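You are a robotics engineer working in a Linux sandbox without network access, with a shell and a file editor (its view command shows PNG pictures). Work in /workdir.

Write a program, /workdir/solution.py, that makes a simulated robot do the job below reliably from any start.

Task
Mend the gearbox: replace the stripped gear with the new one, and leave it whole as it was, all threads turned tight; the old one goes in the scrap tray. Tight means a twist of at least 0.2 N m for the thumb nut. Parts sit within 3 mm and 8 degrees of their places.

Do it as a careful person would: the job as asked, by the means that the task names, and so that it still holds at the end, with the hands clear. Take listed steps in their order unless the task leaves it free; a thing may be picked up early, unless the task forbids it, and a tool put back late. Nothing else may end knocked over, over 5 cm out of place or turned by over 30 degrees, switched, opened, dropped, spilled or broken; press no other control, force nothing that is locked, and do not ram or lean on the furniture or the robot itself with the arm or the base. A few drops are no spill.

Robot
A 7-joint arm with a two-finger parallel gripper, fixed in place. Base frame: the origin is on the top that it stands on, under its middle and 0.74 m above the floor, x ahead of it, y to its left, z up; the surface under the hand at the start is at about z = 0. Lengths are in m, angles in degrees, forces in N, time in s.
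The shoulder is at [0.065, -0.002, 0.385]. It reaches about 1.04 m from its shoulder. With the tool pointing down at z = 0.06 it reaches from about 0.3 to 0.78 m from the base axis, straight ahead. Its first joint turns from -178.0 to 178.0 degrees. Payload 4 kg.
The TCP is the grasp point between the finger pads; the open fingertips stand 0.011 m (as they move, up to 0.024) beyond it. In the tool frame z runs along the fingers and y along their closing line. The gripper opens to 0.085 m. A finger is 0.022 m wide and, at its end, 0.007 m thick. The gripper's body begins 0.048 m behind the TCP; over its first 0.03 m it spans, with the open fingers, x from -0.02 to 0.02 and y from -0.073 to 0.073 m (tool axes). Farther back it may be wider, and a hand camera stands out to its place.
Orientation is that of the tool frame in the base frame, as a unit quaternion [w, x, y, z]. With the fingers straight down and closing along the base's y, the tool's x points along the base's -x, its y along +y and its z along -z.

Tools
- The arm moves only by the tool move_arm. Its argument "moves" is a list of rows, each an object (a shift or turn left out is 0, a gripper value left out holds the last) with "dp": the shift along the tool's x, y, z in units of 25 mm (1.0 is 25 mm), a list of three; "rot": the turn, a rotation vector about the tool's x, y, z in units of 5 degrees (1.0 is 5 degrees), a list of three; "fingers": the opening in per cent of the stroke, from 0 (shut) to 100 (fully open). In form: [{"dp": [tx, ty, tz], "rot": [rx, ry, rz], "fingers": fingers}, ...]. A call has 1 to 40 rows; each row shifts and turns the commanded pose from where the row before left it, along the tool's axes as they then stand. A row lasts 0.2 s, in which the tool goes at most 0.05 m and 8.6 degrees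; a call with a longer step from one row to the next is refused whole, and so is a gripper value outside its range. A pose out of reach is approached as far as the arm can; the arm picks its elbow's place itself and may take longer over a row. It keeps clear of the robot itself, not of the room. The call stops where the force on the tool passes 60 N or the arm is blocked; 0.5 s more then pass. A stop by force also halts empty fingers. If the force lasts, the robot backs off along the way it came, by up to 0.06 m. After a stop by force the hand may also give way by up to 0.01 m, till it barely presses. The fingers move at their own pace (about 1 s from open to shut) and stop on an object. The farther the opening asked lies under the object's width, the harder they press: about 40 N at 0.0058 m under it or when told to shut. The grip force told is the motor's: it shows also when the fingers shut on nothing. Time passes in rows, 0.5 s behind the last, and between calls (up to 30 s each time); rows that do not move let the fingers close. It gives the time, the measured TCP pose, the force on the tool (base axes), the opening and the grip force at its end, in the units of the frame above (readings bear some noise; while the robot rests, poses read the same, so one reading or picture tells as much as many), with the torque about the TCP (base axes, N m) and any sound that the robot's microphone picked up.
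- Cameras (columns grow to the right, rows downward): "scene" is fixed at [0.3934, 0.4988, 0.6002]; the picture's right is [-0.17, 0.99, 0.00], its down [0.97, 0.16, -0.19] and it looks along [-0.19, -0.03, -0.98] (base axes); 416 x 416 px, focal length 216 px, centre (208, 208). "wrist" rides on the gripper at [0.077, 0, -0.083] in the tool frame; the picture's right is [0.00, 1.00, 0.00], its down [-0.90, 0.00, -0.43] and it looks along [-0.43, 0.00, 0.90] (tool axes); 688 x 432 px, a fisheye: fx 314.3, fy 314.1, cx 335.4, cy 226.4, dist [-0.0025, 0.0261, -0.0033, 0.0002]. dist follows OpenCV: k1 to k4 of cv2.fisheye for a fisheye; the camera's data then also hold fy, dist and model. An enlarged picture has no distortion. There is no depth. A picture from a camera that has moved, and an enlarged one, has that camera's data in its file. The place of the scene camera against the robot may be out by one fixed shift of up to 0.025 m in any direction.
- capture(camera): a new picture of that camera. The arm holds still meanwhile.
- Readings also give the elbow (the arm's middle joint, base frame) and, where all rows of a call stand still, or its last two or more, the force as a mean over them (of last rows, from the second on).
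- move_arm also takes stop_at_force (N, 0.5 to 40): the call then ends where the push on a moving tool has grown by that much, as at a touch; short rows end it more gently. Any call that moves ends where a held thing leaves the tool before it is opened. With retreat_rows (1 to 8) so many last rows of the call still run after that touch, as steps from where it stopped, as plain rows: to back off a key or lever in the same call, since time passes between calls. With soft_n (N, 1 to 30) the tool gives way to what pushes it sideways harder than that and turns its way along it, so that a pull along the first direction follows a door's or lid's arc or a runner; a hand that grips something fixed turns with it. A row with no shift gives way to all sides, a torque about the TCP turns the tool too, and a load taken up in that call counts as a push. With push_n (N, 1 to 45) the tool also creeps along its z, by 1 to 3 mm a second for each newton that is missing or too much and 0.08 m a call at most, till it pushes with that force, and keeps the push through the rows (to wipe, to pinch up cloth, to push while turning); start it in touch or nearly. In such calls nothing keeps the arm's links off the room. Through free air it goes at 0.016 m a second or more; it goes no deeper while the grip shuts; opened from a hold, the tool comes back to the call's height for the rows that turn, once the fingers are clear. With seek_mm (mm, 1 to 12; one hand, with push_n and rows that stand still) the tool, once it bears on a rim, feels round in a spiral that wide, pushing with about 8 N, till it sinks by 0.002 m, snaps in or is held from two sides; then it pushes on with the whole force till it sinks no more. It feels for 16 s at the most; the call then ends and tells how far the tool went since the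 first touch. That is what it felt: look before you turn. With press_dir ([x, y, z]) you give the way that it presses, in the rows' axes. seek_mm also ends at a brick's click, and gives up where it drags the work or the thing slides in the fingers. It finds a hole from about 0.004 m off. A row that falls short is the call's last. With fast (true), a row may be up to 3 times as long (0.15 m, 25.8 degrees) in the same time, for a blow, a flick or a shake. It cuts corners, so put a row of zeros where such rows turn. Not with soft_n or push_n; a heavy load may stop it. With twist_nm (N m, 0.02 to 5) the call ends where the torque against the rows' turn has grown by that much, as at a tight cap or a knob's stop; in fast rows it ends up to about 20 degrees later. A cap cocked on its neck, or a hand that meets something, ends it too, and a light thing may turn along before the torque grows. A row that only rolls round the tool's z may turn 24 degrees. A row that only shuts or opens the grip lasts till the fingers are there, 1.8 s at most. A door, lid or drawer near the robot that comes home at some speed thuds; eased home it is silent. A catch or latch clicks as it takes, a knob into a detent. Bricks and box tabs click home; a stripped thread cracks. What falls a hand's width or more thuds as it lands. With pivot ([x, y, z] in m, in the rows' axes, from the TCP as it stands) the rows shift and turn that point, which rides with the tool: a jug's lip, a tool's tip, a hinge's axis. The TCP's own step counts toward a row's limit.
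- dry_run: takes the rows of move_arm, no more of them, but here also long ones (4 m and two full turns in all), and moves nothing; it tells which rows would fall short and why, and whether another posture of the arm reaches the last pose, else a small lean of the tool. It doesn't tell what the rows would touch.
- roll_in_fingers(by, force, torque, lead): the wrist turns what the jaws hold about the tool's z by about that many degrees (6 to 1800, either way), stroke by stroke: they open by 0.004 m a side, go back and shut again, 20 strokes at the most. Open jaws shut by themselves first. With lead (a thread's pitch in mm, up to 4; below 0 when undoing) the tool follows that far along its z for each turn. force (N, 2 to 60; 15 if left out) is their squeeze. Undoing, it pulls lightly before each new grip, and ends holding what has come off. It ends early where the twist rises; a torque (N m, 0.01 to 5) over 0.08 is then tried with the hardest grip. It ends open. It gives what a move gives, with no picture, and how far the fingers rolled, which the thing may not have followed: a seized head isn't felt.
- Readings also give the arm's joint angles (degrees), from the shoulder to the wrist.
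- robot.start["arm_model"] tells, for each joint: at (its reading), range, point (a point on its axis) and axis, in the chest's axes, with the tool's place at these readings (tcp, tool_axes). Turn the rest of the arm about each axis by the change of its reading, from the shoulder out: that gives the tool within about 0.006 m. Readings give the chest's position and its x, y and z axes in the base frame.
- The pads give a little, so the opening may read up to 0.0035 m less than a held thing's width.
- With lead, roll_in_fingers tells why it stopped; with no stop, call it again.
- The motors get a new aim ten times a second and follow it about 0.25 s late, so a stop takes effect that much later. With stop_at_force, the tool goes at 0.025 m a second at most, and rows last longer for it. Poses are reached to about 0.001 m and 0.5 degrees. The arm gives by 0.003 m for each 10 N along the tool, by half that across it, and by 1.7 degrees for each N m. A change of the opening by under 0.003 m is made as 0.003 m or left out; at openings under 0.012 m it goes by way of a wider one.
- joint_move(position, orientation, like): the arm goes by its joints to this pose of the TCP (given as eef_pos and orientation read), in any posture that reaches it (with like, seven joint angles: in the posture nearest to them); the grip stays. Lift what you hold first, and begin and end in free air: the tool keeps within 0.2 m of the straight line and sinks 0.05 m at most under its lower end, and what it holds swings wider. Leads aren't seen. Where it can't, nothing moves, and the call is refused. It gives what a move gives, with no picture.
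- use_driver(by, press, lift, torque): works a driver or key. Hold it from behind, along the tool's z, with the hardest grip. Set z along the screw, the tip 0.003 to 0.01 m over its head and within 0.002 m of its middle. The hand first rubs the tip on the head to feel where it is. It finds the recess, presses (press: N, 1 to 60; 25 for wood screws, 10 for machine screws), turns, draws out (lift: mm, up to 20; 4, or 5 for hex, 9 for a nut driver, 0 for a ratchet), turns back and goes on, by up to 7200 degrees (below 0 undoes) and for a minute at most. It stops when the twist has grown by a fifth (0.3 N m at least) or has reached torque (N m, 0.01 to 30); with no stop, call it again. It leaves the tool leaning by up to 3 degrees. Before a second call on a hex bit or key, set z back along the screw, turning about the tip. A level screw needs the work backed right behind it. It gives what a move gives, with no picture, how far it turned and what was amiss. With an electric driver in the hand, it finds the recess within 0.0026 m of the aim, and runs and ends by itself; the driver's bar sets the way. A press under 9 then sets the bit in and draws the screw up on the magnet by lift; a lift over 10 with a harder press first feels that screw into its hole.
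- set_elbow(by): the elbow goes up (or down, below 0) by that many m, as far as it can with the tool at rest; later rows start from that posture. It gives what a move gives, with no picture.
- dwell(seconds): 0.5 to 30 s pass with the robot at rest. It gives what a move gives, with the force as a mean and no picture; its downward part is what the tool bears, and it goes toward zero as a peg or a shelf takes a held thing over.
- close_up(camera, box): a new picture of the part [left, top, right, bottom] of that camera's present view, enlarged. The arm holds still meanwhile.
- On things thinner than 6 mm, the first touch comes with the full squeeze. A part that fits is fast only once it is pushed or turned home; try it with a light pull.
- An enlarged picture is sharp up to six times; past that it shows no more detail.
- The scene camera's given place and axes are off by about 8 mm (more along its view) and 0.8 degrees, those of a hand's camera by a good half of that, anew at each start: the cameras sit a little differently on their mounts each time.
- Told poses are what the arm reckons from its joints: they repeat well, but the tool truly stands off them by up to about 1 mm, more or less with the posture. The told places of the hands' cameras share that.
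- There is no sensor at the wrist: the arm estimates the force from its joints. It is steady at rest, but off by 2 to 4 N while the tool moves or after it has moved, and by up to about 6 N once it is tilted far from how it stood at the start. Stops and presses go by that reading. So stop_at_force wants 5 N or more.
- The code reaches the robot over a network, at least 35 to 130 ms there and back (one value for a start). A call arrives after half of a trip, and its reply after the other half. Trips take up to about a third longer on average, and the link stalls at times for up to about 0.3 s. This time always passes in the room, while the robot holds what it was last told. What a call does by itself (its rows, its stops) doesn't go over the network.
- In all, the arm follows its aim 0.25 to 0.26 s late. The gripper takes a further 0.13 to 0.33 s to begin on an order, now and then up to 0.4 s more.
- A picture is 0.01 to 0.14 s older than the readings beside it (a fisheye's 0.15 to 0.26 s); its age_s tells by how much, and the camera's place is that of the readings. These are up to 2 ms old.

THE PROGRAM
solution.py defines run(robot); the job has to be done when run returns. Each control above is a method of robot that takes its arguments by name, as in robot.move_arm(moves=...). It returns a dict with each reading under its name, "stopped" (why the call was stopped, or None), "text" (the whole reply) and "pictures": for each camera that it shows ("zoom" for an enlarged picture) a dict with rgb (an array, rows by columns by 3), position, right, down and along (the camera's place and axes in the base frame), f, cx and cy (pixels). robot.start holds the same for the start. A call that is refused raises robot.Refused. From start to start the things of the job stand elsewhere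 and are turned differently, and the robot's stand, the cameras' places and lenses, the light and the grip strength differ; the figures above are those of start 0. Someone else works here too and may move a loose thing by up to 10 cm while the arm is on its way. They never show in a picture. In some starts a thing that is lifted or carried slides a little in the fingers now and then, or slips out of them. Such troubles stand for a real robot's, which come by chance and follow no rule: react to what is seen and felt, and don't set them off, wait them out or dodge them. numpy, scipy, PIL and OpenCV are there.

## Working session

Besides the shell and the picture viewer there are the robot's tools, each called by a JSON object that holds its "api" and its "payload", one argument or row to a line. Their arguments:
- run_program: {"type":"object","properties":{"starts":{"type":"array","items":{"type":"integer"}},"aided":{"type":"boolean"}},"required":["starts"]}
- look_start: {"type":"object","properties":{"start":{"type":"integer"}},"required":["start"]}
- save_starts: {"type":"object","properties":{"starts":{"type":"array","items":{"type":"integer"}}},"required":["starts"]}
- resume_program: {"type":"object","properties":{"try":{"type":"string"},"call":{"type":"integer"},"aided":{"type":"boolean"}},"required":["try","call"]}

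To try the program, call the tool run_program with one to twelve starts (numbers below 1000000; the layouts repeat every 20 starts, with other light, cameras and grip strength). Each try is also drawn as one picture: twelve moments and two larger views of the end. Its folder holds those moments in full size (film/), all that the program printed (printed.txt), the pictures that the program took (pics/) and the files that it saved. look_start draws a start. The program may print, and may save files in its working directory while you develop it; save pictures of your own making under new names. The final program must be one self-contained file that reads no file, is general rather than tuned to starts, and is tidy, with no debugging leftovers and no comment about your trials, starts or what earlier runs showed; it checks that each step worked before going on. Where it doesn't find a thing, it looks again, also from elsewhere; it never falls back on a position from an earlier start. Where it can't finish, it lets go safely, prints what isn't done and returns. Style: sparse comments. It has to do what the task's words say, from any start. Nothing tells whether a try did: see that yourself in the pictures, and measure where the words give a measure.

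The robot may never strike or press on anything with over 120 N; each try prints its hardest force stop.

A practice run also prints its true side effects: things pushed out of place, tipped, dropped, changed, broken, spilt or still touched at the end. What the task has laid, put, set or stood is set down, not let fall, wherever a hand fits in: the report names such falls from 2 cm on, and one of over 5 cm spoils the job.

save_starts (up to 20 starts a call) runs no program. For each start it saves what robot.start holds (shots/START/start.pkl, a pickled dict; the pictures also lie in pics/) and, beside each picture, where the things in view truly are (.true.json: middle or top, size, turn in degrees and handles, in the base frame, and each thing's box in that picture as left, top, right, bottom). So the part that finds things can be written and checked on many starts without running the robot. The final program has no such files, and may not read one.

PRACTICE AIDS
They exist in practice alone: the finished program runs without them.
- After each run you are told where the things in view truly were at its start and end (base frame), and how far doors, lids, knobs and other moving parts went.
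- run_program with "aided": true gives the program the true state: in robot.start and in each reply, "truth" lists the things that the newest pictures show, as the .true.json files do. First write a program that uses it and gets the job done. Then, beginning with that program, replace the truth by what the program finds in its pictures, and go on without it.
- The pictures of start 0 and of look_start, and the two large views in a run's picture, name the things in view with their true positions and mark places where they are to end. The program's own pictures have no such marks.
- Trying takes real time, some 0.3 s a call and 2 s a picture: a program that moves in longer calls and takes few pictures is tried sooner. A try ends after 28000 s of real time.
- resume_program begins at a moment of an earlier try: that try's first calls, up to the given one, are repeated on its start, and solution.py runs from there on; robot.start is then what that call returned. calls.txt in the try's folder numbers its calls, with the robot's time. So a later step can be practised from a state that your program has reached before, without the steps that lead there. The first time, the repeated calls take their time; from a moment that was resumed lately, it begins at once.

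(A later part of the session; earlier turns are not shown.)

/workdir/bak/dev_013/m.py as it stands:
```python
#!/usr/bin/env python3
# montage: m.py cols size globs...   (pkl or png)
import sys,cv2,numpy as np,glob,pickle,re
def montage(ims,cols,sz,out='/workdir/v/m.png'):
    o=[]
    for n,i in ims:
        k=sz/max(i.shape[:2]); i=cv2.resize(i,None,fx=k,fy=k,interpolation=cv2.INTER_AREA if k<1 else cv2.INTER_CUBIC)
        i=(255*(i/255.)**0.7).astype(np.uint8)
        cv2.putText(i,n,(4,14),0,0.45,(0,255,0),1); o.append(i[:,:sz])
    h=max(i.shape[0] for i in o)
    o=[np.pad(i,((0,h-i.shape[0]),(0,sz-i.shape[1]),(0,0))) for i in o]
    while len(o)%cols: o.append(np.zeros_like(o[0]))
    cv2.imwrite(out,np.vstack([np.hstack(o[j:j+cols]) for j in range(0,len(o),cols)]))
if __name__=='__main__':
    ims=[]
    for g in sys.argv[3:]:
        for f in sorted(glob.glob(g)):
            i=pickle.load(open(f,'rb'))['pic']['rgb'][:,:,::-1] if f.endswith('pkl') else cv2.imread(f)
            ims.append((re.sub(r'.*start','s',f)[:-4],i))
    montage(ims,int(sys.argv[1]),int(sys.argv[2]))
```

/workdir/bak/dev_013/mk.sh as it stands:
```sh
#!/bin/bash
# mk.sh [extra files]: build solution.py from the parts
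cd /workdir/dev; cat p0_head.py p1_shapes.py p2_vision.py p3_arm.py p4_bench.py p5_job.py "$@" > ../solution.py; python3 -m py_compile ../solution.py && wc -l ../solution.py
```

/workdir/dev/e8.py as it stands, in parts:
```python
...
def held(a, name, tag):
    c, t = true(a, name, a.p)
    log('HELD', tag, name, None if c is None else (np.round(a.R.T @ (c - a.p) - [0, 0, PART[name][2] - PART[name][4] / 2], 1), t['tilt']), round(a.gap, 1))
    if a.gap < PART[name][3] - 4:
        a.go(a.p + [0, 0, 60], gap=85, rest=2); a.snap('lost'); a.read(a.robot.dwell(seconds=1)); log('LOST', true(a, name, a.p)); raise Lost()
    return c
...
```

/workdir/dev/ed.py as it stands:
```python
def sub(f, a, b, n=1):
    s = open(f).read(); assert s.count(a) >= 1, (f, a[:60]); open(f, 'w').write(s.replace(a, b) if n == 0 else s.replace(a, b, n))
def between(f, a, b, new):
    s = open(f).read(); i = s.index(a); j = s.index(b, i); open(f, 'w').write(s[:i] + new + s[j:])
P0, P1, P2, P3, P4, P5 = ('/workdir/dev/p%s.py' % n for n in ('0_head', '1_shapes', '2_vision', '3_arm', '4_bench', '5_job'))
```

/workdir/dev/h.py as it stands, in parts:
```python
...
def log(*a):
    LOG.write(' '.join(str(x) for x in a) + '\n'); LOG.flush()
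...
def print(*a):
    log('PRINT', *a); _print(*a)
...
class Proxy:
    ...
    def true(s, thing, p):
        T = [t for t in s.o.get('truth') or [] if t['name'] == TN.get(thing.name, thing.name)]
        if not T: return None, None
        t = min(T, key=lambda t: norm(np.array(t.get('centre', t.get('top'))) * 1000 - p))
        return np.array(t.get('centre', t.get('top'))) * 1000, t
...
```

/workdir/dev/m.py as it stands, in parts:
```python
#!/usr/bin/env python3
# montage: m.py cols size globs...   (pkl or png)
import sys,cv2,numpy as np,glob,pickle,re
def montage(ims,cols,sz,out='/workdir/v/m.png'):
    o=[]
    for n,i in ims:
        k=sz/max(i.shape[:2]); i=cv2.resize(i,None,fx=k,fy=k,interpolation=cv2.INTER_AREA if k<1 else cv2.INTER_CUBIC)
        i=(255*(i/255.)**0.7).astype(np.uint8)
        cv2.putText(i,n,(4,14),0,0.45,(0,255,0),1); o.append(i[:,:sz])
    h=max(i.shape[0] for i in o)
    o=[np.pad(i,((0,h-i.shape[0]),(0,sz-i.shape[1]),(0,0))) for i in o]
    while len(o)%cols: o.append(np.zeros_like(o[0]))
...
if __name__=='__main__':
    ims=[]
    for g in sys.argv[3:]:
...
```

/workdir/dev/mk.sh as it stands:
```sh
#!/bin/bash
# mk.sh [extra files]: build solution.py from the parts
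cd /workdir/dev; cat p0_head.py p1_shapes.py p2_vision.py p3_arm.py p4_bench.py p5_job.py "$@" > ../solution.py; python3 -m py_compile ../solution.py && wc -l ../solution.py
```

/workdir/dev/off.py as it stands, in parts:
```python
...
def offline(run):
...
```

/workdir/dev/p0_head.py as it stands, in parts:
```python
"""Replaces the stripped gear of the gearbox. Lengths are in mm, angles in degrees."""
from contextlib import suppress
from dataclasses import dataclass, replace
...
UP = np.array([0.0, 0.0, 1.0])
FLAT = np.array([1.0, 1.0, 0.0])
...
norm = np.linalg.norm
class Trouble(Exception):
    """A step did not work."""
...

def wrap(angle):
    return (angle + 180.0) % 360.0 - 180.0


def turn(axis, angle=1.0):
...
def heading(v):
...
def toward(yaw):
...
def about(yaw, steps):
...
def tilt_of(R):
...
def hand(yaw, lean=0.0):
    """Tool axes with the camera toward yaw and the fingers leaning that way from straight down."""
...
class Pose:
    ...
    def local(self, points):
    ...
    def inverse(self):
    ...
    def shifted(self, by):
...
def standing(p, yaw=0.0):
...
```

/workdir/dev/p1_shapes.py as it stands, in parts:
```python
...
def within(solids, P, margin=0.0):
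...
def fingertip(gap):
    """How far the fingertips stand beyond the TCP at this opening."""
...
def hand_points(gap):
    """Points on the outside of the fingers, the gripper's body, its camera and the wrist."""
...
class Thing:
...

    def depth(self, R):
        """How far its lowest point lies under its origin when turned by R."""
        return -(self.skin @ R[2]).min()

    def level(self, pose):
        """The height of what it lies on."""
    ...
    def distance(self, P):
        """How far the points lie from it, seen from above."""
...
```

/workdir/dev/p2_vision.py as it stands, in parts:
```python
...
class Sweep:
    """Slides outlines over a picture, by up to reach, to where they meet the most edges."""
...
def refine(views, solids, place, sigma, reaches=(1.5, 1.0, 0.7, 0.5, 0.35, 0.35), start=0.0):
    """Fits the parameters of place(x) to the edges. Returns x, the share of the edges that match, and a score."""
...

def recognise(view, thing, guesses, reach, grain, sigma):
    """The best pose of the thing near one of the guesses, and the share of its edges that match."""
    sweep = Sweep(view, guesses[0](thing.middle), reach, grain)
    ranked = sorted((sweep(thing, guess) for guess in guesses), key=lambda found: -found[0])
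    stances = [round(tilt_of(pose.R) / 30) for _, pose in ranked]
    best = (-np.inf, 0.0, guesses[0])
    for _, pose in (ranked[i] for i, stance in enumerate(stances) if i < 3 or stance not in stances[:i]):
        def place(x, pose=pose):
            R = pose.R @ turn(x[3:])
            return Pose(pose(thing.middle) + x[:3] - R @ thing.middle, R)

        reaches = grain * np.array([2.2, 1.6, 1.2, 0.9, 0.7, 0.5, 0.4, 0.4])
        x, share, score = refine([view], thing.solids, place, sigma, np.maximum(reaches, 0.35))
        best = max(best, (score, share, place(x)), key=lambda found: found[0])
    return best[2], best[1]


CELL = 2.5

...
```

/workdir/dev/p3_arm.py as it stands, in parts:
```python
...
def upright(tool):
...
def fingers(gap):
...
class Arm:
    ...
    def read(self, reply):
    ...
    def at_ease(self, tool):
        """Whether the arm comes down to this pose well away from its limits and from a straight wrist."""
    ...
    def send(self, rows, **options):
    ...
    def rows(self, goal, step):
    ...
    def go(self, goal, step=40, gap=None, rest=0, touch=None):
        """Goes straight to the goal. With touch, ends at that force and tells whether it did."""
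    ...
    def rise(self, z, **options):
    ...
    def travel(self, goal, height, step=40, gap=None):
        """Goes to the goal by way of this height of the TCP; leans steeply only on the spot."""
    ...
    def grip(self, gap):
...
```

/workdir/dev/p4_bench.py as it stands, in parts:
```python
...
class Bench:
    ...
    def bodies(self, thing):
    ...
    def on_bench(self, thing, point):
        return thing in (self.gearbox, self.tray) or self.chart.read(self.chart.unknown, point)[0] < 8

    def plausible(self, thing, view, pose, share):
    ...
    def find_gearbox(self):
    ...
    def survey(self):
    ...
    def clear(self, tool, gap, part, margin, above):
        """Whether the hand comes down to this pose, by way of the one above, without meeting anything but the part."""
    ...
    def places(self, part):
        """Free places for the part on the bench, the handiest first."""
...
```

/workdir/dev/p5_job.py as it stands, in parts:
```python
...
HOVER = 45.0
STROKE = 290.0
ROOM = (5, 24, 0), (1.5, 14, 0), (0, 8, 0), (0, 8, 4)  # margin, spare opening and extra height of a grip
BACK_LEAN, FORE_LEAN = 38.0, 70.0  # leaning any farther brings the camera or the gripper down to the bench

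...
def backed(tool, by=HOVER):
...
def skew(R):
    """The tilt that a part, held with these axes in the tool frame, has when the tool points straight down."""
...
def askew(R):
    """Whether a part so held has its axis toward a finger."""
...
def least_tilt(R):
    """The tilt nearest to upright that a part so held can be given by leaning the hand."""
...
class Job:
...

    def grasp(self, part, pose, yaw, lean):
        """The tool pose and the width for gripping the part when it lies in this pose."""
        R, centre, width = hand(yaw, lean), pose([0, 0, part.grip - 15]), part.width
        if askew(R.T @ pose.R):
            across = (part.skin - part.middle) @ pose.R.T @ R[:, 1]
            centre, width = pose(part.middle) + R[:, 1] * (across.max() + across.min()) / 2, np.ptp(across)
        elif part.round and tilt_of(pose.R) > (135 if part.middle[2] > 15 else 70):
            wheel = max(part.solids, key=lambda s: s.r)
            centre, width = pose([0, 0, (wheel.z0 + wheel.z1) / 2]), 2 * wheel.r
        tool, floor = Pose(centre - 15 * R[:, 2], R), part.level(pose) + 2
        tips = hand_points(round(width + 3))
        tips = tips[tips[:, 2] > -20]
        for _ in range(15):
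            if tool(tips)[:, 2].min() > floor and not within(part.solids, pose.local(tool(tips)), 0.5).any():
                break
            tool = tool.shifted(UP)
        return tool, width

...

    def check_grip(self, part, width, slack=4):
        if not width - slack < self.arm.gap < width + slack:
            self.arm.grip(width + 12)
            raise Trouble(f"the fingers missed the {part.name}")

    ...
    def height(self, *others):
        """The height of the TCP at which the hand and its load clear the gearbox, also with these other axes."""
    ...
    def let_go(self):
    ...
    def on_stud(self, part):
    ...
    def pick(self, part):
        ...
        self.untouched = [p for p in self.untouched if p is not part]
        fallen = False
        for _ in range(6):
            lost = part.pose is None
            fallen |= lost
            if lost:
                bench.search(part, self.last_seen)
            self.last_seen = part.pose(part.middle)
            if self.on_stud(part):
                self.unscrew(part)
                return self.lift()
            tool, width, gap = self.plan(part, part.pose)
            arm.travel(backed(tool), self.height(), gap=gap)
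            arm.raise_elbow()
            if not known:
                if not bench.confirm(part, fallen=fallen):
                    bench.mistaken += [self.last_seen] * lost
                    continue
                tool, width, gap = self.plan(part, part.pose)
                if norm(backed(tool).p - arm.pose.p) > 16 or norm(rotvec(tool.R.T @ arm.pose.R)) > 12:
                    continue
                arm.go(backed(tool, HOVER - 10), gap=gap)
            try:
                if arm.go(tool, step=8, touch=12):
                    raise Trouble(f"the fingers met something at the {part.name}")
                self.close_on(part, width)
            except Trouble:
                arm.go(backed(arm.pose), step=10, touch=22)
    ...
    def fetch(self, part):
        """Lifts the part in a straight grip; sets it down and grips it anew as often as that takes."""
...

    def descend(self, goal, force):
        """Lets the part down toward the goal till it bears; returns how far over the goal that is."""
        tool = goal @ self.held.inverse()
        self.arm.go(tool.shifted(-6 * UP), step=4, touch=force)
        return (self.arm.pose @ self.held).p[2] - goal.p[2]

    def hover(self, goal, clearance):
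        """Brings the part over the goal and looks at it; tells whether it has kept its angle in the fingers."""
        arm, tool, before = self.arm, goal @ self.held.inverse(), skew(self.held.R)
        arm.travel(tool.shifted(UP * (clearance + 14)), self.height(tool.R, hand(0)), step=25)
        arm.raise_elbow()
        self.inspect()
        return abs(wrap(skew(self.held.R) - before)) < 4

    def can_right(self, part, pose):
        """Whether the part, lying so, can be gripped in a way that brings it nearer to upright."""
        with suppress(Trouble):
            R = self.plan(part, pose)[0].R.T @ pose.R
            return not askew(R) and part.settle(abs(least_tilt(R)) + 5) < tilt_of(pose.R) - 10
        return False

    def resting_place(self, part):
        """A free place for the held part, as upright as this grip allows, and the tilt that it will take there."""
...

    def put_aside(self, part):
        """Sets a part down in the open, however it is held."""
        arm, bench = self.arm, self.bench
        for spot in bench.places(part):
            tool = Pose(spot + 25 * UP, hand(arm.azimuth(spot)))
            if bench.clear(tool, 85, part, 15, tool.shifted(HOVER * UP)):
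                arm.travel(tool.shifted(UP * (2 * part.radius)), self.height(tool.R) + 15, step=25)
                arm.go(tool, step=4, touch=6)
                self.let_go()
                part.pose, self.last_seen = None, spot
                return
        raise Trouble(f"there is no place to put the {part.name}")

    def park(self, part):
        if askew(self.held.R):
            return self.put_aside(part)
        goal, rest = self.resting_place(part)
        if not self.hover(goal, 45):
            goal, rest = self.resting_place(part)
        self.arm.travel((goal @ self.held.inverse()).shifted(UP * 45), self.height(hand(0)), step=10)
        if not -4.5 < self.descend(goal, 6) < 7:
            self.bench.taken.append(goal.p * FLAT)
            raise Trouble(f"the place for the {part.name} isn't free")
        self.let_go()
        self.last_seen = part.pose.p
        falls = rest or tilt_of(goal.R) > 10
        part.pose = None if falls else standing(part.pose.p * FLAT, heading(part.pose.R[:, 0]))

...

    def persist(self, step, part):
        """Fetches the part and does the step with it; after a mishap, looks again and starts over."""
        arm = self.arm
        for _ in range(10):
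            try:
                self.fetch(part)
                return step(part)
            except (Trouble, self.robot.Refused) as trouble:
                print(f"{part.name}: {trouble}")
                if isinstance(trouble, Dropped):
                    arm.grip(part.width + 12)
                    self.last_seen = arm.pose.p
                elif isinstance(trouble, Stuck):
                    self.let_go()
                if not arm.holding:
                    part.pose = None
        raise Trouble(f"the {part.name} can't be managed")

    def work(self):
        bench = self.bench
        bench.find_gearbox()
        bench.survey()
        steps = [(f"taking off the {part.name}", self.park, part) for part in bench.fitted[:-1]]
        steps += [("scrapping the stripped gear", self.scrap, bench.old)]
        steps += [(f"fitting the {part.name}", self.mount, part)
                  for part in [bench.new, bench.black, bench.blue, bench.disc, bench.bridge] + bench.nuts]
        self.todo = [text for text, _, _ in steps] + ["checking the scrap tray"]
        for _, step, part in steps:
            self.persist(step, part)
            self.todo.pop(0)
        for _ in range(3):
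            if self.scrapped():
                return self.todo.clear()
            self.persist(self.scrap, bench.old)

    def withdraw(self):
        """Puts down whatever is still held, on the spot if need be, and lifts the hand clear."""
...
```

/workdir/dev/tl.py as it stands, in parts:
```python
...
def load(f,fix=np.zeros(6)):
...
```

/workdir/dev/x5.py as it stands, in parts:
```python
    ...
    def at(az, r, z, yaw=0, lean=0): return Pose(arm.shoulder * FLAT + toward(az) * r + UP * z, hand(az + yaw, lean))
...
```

View /workdir/v/m.png

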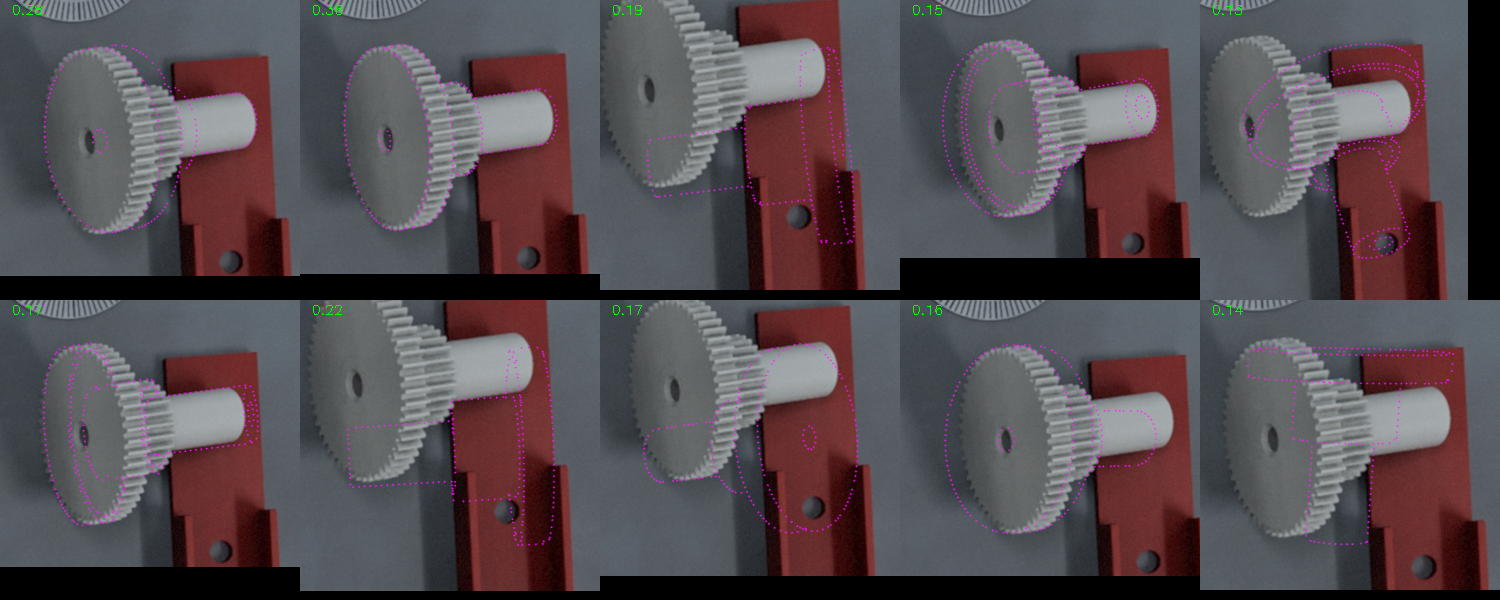

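```bash
cd /workdir; cat > /tmp/e.py <<'E'
exec(open('/workdir/dev/ed.py').read())
between(P2, 'def recognise(', 'CELL = 2.5', '''def swung(thing, pose, by, shift=0.0):
    """The pose, turned about the thing's middle by this rotation vector."""
    R = pose.R @ turn(by)
    return Pose(pose(thing.middle) + shift - R @ thing.middle, R)


def recognise(view, thing, guesses, reach, grain, sigma):
    """The best pose of the thing near one of the guesses, and the share of its edges that match."""
    sweep = Sweep(view, guesses[0](thing.middle), reach, grain)
    reaches = np.maximum(grain * np.array([2.2, 1.6, 1.2, 0.9, 0.7, 0.5, 0.4, 0.4]), 0.35)
    fits = [(-np.inf, 0.0, guesses[0])]
    for _ in range(2):
        ranked = [pose for _, pose in sorted((sweep(thing, guess) for guess in guesses), key=lambda found: -found[0])]
        stances = [round(tilt_of(pose.R) / 30) for pose in ranked]
        for pose in (ranked[i] for i, stance in enumerate(stances) if i < 3 or stance not in stances[:i]):
            x, share, score = refine([view], thing.solids, lambda x: swung(thing, pose, x[3:], x[:3]), sigma, reaches)
            fits.append((score, share, swung(thing, pose, x[3:], x[:3])))
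        _, share, best = max(fits, key=lambda fit: fit[0])
        if not 0.15 < share < 0.45 or sigma[3] < 5:
            break
        guesses = [swung(thing, best, [a, b, 0]) for a, b in product((-10, -5, 0, 5, 10), repeat=2) if a or b]
    return best, share


''')

between(P5, '    def grasp(self', '    def check_grip', '''    def grasps(self, part, pose, R, higher):
        """The tool poses with these axes, and the widths, at which the pads get a hold of the part lying so."""
        if askew(R.T @ pose.R):
            across = (part.skin - part.middle) @ pose.R.T @ R[:, 1]
            centre = part.middle + pose.R.T @ R[:, 1] * (across.max() + across.min()) / 2
            holds = [(centre, centre + np.outer(range(-3, 4), pose.R[2]), np.ptp(across))]
        else:
            holds = part.holds()
        for centre, contact, width in holds:
            tips, contact = hand_points(round(width + 3)), pose(contact)
            tips = tips[tips[:, 2] > -20]
            for shift in SHIFTS:
                tool = Pose(pose(centre) + higher * UP + R @ shift, R)
                x, _, z = tool.local(contact).T
                if (((np.abs(x) < 10) & (z < fingertip(width) - 2)).sum() >= min(4, len(contact))
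                        and tool(tips)[:, 2].min() > part.level(pose) + 1.5
                        and not within(part.solids, pose.local(tool(tips)), 0.5).any()):
                    yield tool, width
                    break

    def grips(self, part, pose):
        """Lists of yaws and leans with which to grip the part, the best first."""
        tilt, azimuth, r = tilt_of(pose.R), self.arm.azimuth(pose.p), self.arm.distance(pose.p)
        lean = 0 if 250 < r < 700 else np.degrees(np.arcsin(np.clip((r - np.clip(r, 290, 675)) / 320, -0.5, 0.7)))
        yaws = self.bench.yaws(135)
        if not part.round:
            yield [(azimuth + wrap(2 * (heading(pose.R[:, 0]) - azimuth)) / 2, lean)]
            return
        if tilt < 10:
            yield [(yaw, lean) for yaw in (about(azimuth, (0, 15, 30)) if lean else yaws)]

        def cost(grip):
            R = hand(*grip).T @ pose.R
            return 20 * (abs(skew(R)) > 5) + abs(least_tilt(R)) + 0.3 * abs(grip[1]) + abs(wrap(grip[0] - azimuth)) / 20

        along = [heading(side * pose.R[:, 2]) for side in (1, -1)] if 10 <= tilt < 165 else yaws
        leans = {0, 20, -20, 35, -min(tilt, BACK_LEAN), min(tilt, FORE_LEAN - 5)}
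        for options in (sorted(product(along, leans), key=cost), product(yaws, (0, 20, 35))):
            yield [(yaw, lean) for yaw, lean in options
                   if self.arm.at_ease(Pose(pose(part.middle) - 15 * hand(yaw, lean)[:, 2], hand(yaw, lean)))]

    def plan(self, part, pose, straight=False):
        """The best free way to grip the part: tool pose, width and opening."""
        for grips in self.grips(part, pose):
            turns = [hand(*grip) for grip in grips if not (straight and askew(hand(*grip).T @ pose.R))]
            for (margin, spare, higher), R in product(ROOM, turns):
                for tool, width in self.grasps(part, pose, R, higher):
                    gap = min(round(width + spare), 85)
                    if self.bench.clear(tool, gap, part, margin, backed(tool)):
                        return tool, width, gap
        raise Cramped(f"there is no way to grip the {part.name}")

    def drag(self, part):
        """Draws the bridge sideways into the open, with the shut fingertips pressed onto it."""
        arm, bench, pose = self.arm, self.bench, part.pose
        across = heading(pose.R[:, 0]) + 90
        for by, yaw in product((35, 60), (across, across + 180)):
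            way, body = toward(yaw) * by, pose(part.body)
            tool = Pose(pose(part.middle) * FLAT + UP * (body[:, 2].max() + fingertip(0)), hand(yaw))
            if (arm.at_ease(tool) and bench.clear(tool, 0, part, 0, backed(tool))
                    and not any(within(solids, at.local(body + way), 5).any() for solids, at in bench.bodies(part))):
                arm.travel(backed(tool, 20), self.height(), gap=0)
                arm.go(tool.shifted(-25 * UP), step=4, touch=6)
                arm.send(arm.rows(arm.pose.shifted(way), 5), push_n=7)
                part.pose = None
                return arm.rise(self.height(), step=15)
        raise Cramped(f"there is no way to grip the {part.name}")

''')
sub(P5, '''            tool, width, gap = self.plan(part, part.pose)
            arm.travel(backed(tool), self.height(), gap=gap)
''', '''            try:
                tool, width, gap = self.plan(part, part.pose)
            except Cramped:
                if part.round:
                    raise
                self.drag(part)
                continue
            arm.travel(backed(tool), self.height(), gap=gap)
''')
sub(P5, '''            R = self.plan(part, pose)[0].R.T @ pose.R
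            return not askew(R) and part''', '''            R = self.plan(part, pose, straight=True)[0].R.T @ pose.R
            return part''')
sub(P5, '''ROOM = (5, 24, 0), (1.5, 14, 0), (0, 8, 0), (0, 8, 4)  # margin, spare opening and extra height of a grip
''', '''ROOM = (5, 24, 0), (1.5, 14, 0), (0, 8, 0), (0, 8, 4), (0, 8, 7)  # margin, spare opening and extra height of a grip
SHIFTS = sorted(([x, 0, -15 - z] for x in range(-8, 9, 2) for z in range(0, 13, 2)), key=lambda s: 2 * abs(s[0]) - s[2])
''')
sub(P0, '''def wrap(''', '''class Cramped(Trouble):
    """There is no room for the hand."""


def wrap(''')
sub(P1, '''    def depth(self, R):''', '''    def holds(self):
        """Where it can be gripped, the best first: the pads' middle, the line that they bear on, and the width."""
        if not self.round:
            return [((x, 0, self.grip - 15), np.outer(range(1, 15), UP) + [x, 0, 0], self.width) for x in (0, 30, -30)]
        waist = min(self.solids, key=lambda s: abs(2 * s.r - self.width))
        wheel = max(self.solids, key=lambda s: s.r)
        return [(z * UP, np.outer(np.arange(s.z0 + 0.5, s.z1), UP), 2 * s.r)
                for s, z in [(waist, self.grip - 15)] + [(wheel, (wheel.z0 + wheel.z1) / 2)] * (wheel is not waist)]

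    def depth(self, R):''')
between(P5, '    def descend(self', '    def hover', '''    def descend(self, goal, force, beyond=6):
        """Lets the part down toward the goal till it bears; returns how far over the goal that is."""
        tool = goal @ self.held.inverse()
        self.arm.go(tool.shifted(-beyond * UP), step=4, touch=force)
        return (self.arm.pose @ self.held).p[2] - goal.p[2]

''')
between(P5, '        if not -4.5 < self.descend', '        part.pose = None if falls', '''        over = self.descend(goal, 6, 20)
        if over > 7:
            self.bench.taken = self.bench.taken[-2:] + [goal.p * FLAT]
            raise Trouble(f"the place for the {part.name} isn't free")
        self.let_go()
        self.last_seen = part.pose.p
        falls = rest or tilt_of(goal.R) > 10 or over < -4.5
''')
between(P5, '    def persist(self', '    def work', '''    def persist(self, step, part):
        """Fetches the part and does the step with it; after a mishap, looks again and starts over."""
        arm, mishaps = self.arm, Counter()
        while sum(mishaps.values()) < 12 and max(mishaps.values(), default=0) < 4:
            try:
                self.fetch(part)
                return step(part)
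            except (Trouble, self.robot.Refused) as trouble:
                print(f"{part.name}: {trouble}")
                mishaps[str(trouble)] += 0.5 if isinstance(trouble, Dropped) else 1
                if isinstance(trouble, Dropped):
                    arm.grip(part.width + 12)
                    self.last_seen = arm.pose.p
                elif isinstance(trouble, Stuck):
                    self.let_go()
                if not arm.holding:
                    part.pose = None
        raise Trouble(f"the {part.name} can't be managed")

''')
sub(P5, '''        bench.find_gearbox()
        bench.survey()
''', '''        for look in (bench.find_gearbox, bench.survey):
            try:
                look()
            except Trouble as trouble:
                print(f"looking again: {trouble}")
                look()
''')
sub(P0, 'from contextlib', 'from collections import Counter\nfrom contextlib')
E
python3 /tmp/e.py; python3 dev/t19.py 016_start32/140 016_start32/141 016_start32/182 016_start32/224 016_start32/266 016_start5/040  016_start17/030; cat dev/t16.py
```

```text
s32/140_spot_newgear 146 0.49 was 0.25 tilt 106 (106, array([ 0.18, -1.53, -0.91])) 1.5s
s32/141_spot_newgear 146 0.21 was 0.24 tilt 62 (106, array([-123.9 ,  108.92,   15.29])) 1.2s
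s32/182_spot_newgear 146 0.47 was 0.27 tilt 106 (106, array([-0.27, -1.52, -1.75])) 1.4s
s32/224_spot_newgear 146 0.47 was 0.24 tilt 106 (106, array([-0.16, -1.72, -1.14])) 2.1s
s32/266_spot_newgear 146 0.46 was 0.27 tilt 106 (106, array([-0.03, -1.35, -0.19])) 1.7s
s5/040_spot_bluegear 148 0.43 was 0.36 tilt 90 (22, array([-329.8 ,  362.52,    9.87])) 1.4s
s17/030_spot_blackgea 126 0.27 was 0.27 tilt 61 (19, array([-97.24,  84.  ,   6.73])) 1.3s
exec(open('/workdir/dev/off.py').read())
import multiprocessing as mp
for run in ('015_start10','015_start18','015_start32'):
    job=offline(run); b=job.bench; nut=b.nuts[1 if run[-2:]=='10' else 0]; nut.pose=None
    if run[-2:]=='10': b.nuts[0].pose=None
    for f in sorted(glob.glob(f'runs/{run}/*spot_thumb*.pkl'))[:12]:
        v=load2(f); t0=time.time()
        if len(v.guesses)>60: v.screen(b.bodies(nut),v.guesses[0].p*FLAT+10*UP)
        t1=time.time(); pose,share=recognise(v,nut,v.guesses,*v.d['args'])
        print(int(bool(b.plausible(nut,v,pose,share))),'%.2f'%share,b.box.local(pose.p).astype(int),'%d %.1f %.1f'%(tilt_of(pose.R),t1-t0,time.time()-t1),end=' | ')
    print()
job=offline('015_start32'); b=job.bench; nut=b.nuts[0]; nut.pose=None
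def one(a):
    x,y=a; out=''
    for R in (np.eye(3),turn(SIDE,180),turn(UP,(x*7+y*13)%360)@turn(SIDE,90)):
        z=33 if abs(x)<104 and abs(y)<48 else 0
        pose=nut.resting(b.box([x,y,z]),R)
        if any(within(s,p.local(pose(nut.skin)),-.3).any() for s,p in b.bodies(nut)): out+=' '; continue
        try: t=job.plan(nut,pose)[0]; out+='a' if askew(t.R.T@pose.R) else '.'
        except Trouble: out+='X'
    return out
xs=range(-140,141,14); ys=(80,65,40,30,15,0,-15,-30,-40,-65,-80)
t0=time.time()
with mp.Pool(2) as P: res=P.map(one,[(x,y) for y in ys for x in xs])
for i,y in enumerate(ys): print('%4d'%y,*[''.join(r[k] for r in res[i*len(xs):(i+1)*len(xs)])+'  |' for k in range(3)])
print(time.time()-t0)
```

```bash
cd /workdir; cat > /tmp/e.py <<'E'
exec(open('/workdir/dev/ed.py').read())
between(P5, '    def put_aside', '    def park', '''    def put_aside(self, part):
        """Sets down in the open a part that is held askew, tipped toward upright."""
        arm, bench = self.arm, self.bench
        R = max((hand(bench.yaw) @ turn([roll, 0, 0]) for roll in (25, -25)), key=lambda R: (R @ self.held.R)[2, 2])
        for spot in bench.places(part):
            tool = Pose(spot + 32 * UP, R)
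            if bench.clear(tool, 85 if part.round else 45, part, 0, tool.shifted(HOVER * UP)):
                arm.travel(tool.shifted(55 * UP), self.height(R) + 15, step=25)
                arm.go(tool.shifted(-12 * UP), step=4, touch=6)
                self.let_go()
                part.pose, self.last_seen = None, spot
                return
        raise Trouble(f"there is no place to put the {part.name}")

''')
sub(P5, '''            if self.on_stud(part):
''', '''            if not part.round and tilt_of(part.pose.R) > 135:
                raise Trouble(f"the {part.name} lies on its back")
            if self.on_stud(part):
''')
sub(P5, "tool = Pose(spot + 32 * UP, R)", "tool = Pose(spot + 40 * UP, R)")
sub(P5, "arm.go(tool.shifted(-12 * UP), step=4, touch=6)", "arm.go(tool.shifted(-20 * UP), step=4, touch=6)")
sub(P5, "bench.clear(tool, 85 if part.round else 45, part, 0, ", "bench.clear(tool, round(arm.gap + 16), part, 10, ")
sub(P5, "arm.travel(tool.shifted(55 * UP), self.height(R) + 15", "arm.travel(tool.shifted(HOVER * UP), self.height(R) + 15")
E
python3 /tmp/e.py; cat > dev/x6.py <<'E'


# stress fixture: every part is let fall a few times along its carry and has to be fetched again
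import os
START = int(os.getcwd().split('start')[-1]); RNG = np.random.default_rng(START)
TIMES = {'thumb nut': 0, 'bridge': 4, 'encoder disc': 2, 'blue gear': 2, 'black gear': 2, 'stripped gear': 2}
def _stress(self):
    bench, arm = self.bench, self.arm
    bench.find_gearbox(); bench.survey(); self.todo = []
    for part in bench.fitted:
        def drop(part):
            seat = bench.seat(part); goal, _ = self.resting_place(part)
            tool = standing(seat.p, bench.yaw) @ self.held.inverse(); h = self.height(); tool = tool.shifted(UP * (h - tool.p[2]))
            arm.travel(tool, h); way = (goal.p - seat.p) * FLAT; d = RNG.uniform(0, min(norm(way), 110))
            rows = arm.rows(tool.shifted(way), 25) + [{}] * 3; k = int(d / 25)
            if d < 12: rows = [{}] * 3; k = 0
            rows[max(0, k - 1)] = dict(rows[max(0, k - 1)], **fingers(arm.gap + 8))
            if d < 60: rows = arm.rows(tool.shifted(way / norm(way) * d), 25) + [{}] * 3; rows[0].update(fingers(arm.gap + 8))
            else: rows = rows[:k + 2]
            arm.holding = 0.0; arm.send(rows); arm.grip(part.width + 12); self.last_seen = arm.pose.p; part.pose = None
            robot = PX; robot.dwell(seconds=1); robot.capture(camera='wrist')
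            c, t = PX.true(part, arm.pose.p)
            log('INJECT', part.name, 'd %.0f' % d, '->', *(('unseen',) if c is None else (bench.box.local(c).round(), 'tilt', t.get('tilt'))))
        try:
            for k in range(TIMES[part.name]): self.persist(drop, part)
            self.persist(self.park, part)
        except Trouble as t:
            print('FAIL', t); self.withdraw()
Job.work = _stress
E
dev/mk.sh h.py x6.py; python3 dev/t16.py 2>&1 | tail -14
```

```text
1521 ../solution.py
0 0.62 [85  0 87] 1 0.1 0.5 | 0 0.39 [-49   5  68] 92 0.1 0.8 | 0 0.59 [86  0 88] 0 0.1 0.6 | 0 0.29 [-63  26  46] 89 0.1 0.7 | 0 0.42 [-151  459   13] 90 0.0 0.9 | 0 0.62 [86  0 87] 1 0.1 0.5 | 0 0.44 [-34  -4  70] 81 0.1 0.7 | 1 0.41 [-169  454   13] 93 0.0 1.0 | 0 0.34 [-30 -20  73] 92 0.2 1.2 | 0 0.61 [86  0 87] 0 0.2 0.8 | 0 0.32 [-44 -13 100] 94 0.2 0.9 | 0 0.41 [-61  28  46] 88 0.1 1.3 | 
1 0.65 [-86 -18  50] 179 0.3 1.0 | 0 0.40 [-38  24  47] 89 0.2 1.1 | 0 0.65 [86  0 86] 0 0.2 0.7 | 0 0.43 [-16  -3 100] 88 0.1 1.1 | 0 0.34 [184 434   5] 45 0.0 1.2 | 1 0.47 [-83 -17  33] 6 0.2 0.8 | 1 0.64 [-86 -18  50] 179 0.2 0.8 | 0 0.34 [-38   6  47] 91 0.1 0.9 | 0 0.66 [86  0 86] 0 0.1 0.5 | 0 0.42 [-12  -3 100] 88 0.1 0.7 | 1 0.64 [-86 -19  52] 179 0.2 0.6 | 0 0.68 [86  0 87] 0 0.1 0.5 | 
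  80 .....................  | .....................  | ..a.a.a.aa.a.a.a.a...  |
  65 .....................  | .....................  | .a.aa.a.aaaaaaaa.aa..  |
  40 .. ............... ..  | .. ........XX..... ..  | aa .a.a.aaaa.aaa.. .a  |
  30 .. .....XXXXXXX... ..  | .X ....XXXXXXXXX.. X.  | aX a.a.        Xa. a.  |
  15 .. . X   X XX XX . ..  | XX . X   X XX XX . X.  | .X a X           . a.  |
   0 ..        X   X    ..  | XX        X   X    ..  | a                   .  |
 -15 .. . X   X XX XX . ..  | .X . X   X XX XX . X.  | a  .             a  .  |
 -30 .. .....XXXXXXX... ..  | .X .....XXXXXXXX.. X.  | .a .a.         a.a a.  |
 -40 .. ............... ..  | .. ............... ..  | .a a.a.a.a.aaaaaa. a.  |
 -65 .....................  | .....................  | ...a.a.aaaaaa.a.a.a..  |
 -80 .....................  | .....................  | ...a.a.a.a..a.a.a.a..  |
89.08829951286316
```

```bash
cd /workdir; cat > dev/t21.py <<'E'
exec(open('/workdir/dev/tl.py').read())
import json
for n in range(20):
    T={}
    for f in glob.glob(f'shots/{n}/pics/*true.json'):
        j=json.load(open(f)); j=j if isinstance(j,list) else j.get('things',j)
        for t in j: T[t['name']]=t
    try:
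        b=T['bearing bridge']; box=standing(np.array(b['centre'])*1000*FLAT,b['yaw'])
        print(n,box.local(np.array(T['new gear']['centre'])*1000)[:2].round() if 'new gear' in T else None,'az %.0f'%heading(box.p-[60,0,0]),end=' | ')
    except KeyError: print(n,'?',end=' | ')
E
python3 dev/t21.py
```

```text
0 [189. -76.] az 54 | 1 [98. 74.] az -11 | 2 [ 59. 104.] az 40 | 3 [245. 166.] az -82 | 4 [299.  92.] az -82 | 5 [181.  -2.] az -82 | 6 [ 2. 89.] az -11 | 7 [132. -78.] az -82 | 8 [293. -17.] az -82 | 9 [216. -55.] az -82 | 10 [ 60. 104.] az -11 | 11 [-45.  99.] az -11 | 12 [304.  23.] az -94 | 13 [ -48. -136.] az 40 | 14 [-12.  87.] az -82 | 15 [162.  59.] az 54 | 16 [ 45. -87.] az -82 | 17 [250. -12.] az -82 | 18 [105. 107.] az -11 | 19 [297. -66.] az -82 | 
```

```bash
cd /workdir; cat > /tmp/e.py <<'E'
exec(open('/workdir/dev/ed.py').read())
sub(P4, '''        return thing in (self.gearbox, self.tray) or self.chart.read(self.chart.unknown, point)[0] < 8
''', '''        if thing in (self.gearbox, self.tray):
            return True
        return abs(self.box.local(point)[1]) < 300 and self.chart.read(self.chart.unknown, point)[0] < 8
''')
sub(P5, '''                if part.round:
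                    raise
                self.drag(part)
''', '''                if part.round:
                    bench.mistaken += [self.last_seen] * lost
                    raise
                self.drag(part)
''')
E
python3 /tmp/e.py; dev/mk.sh h.py x6.py
```

```text
1524 ../solution.py
```

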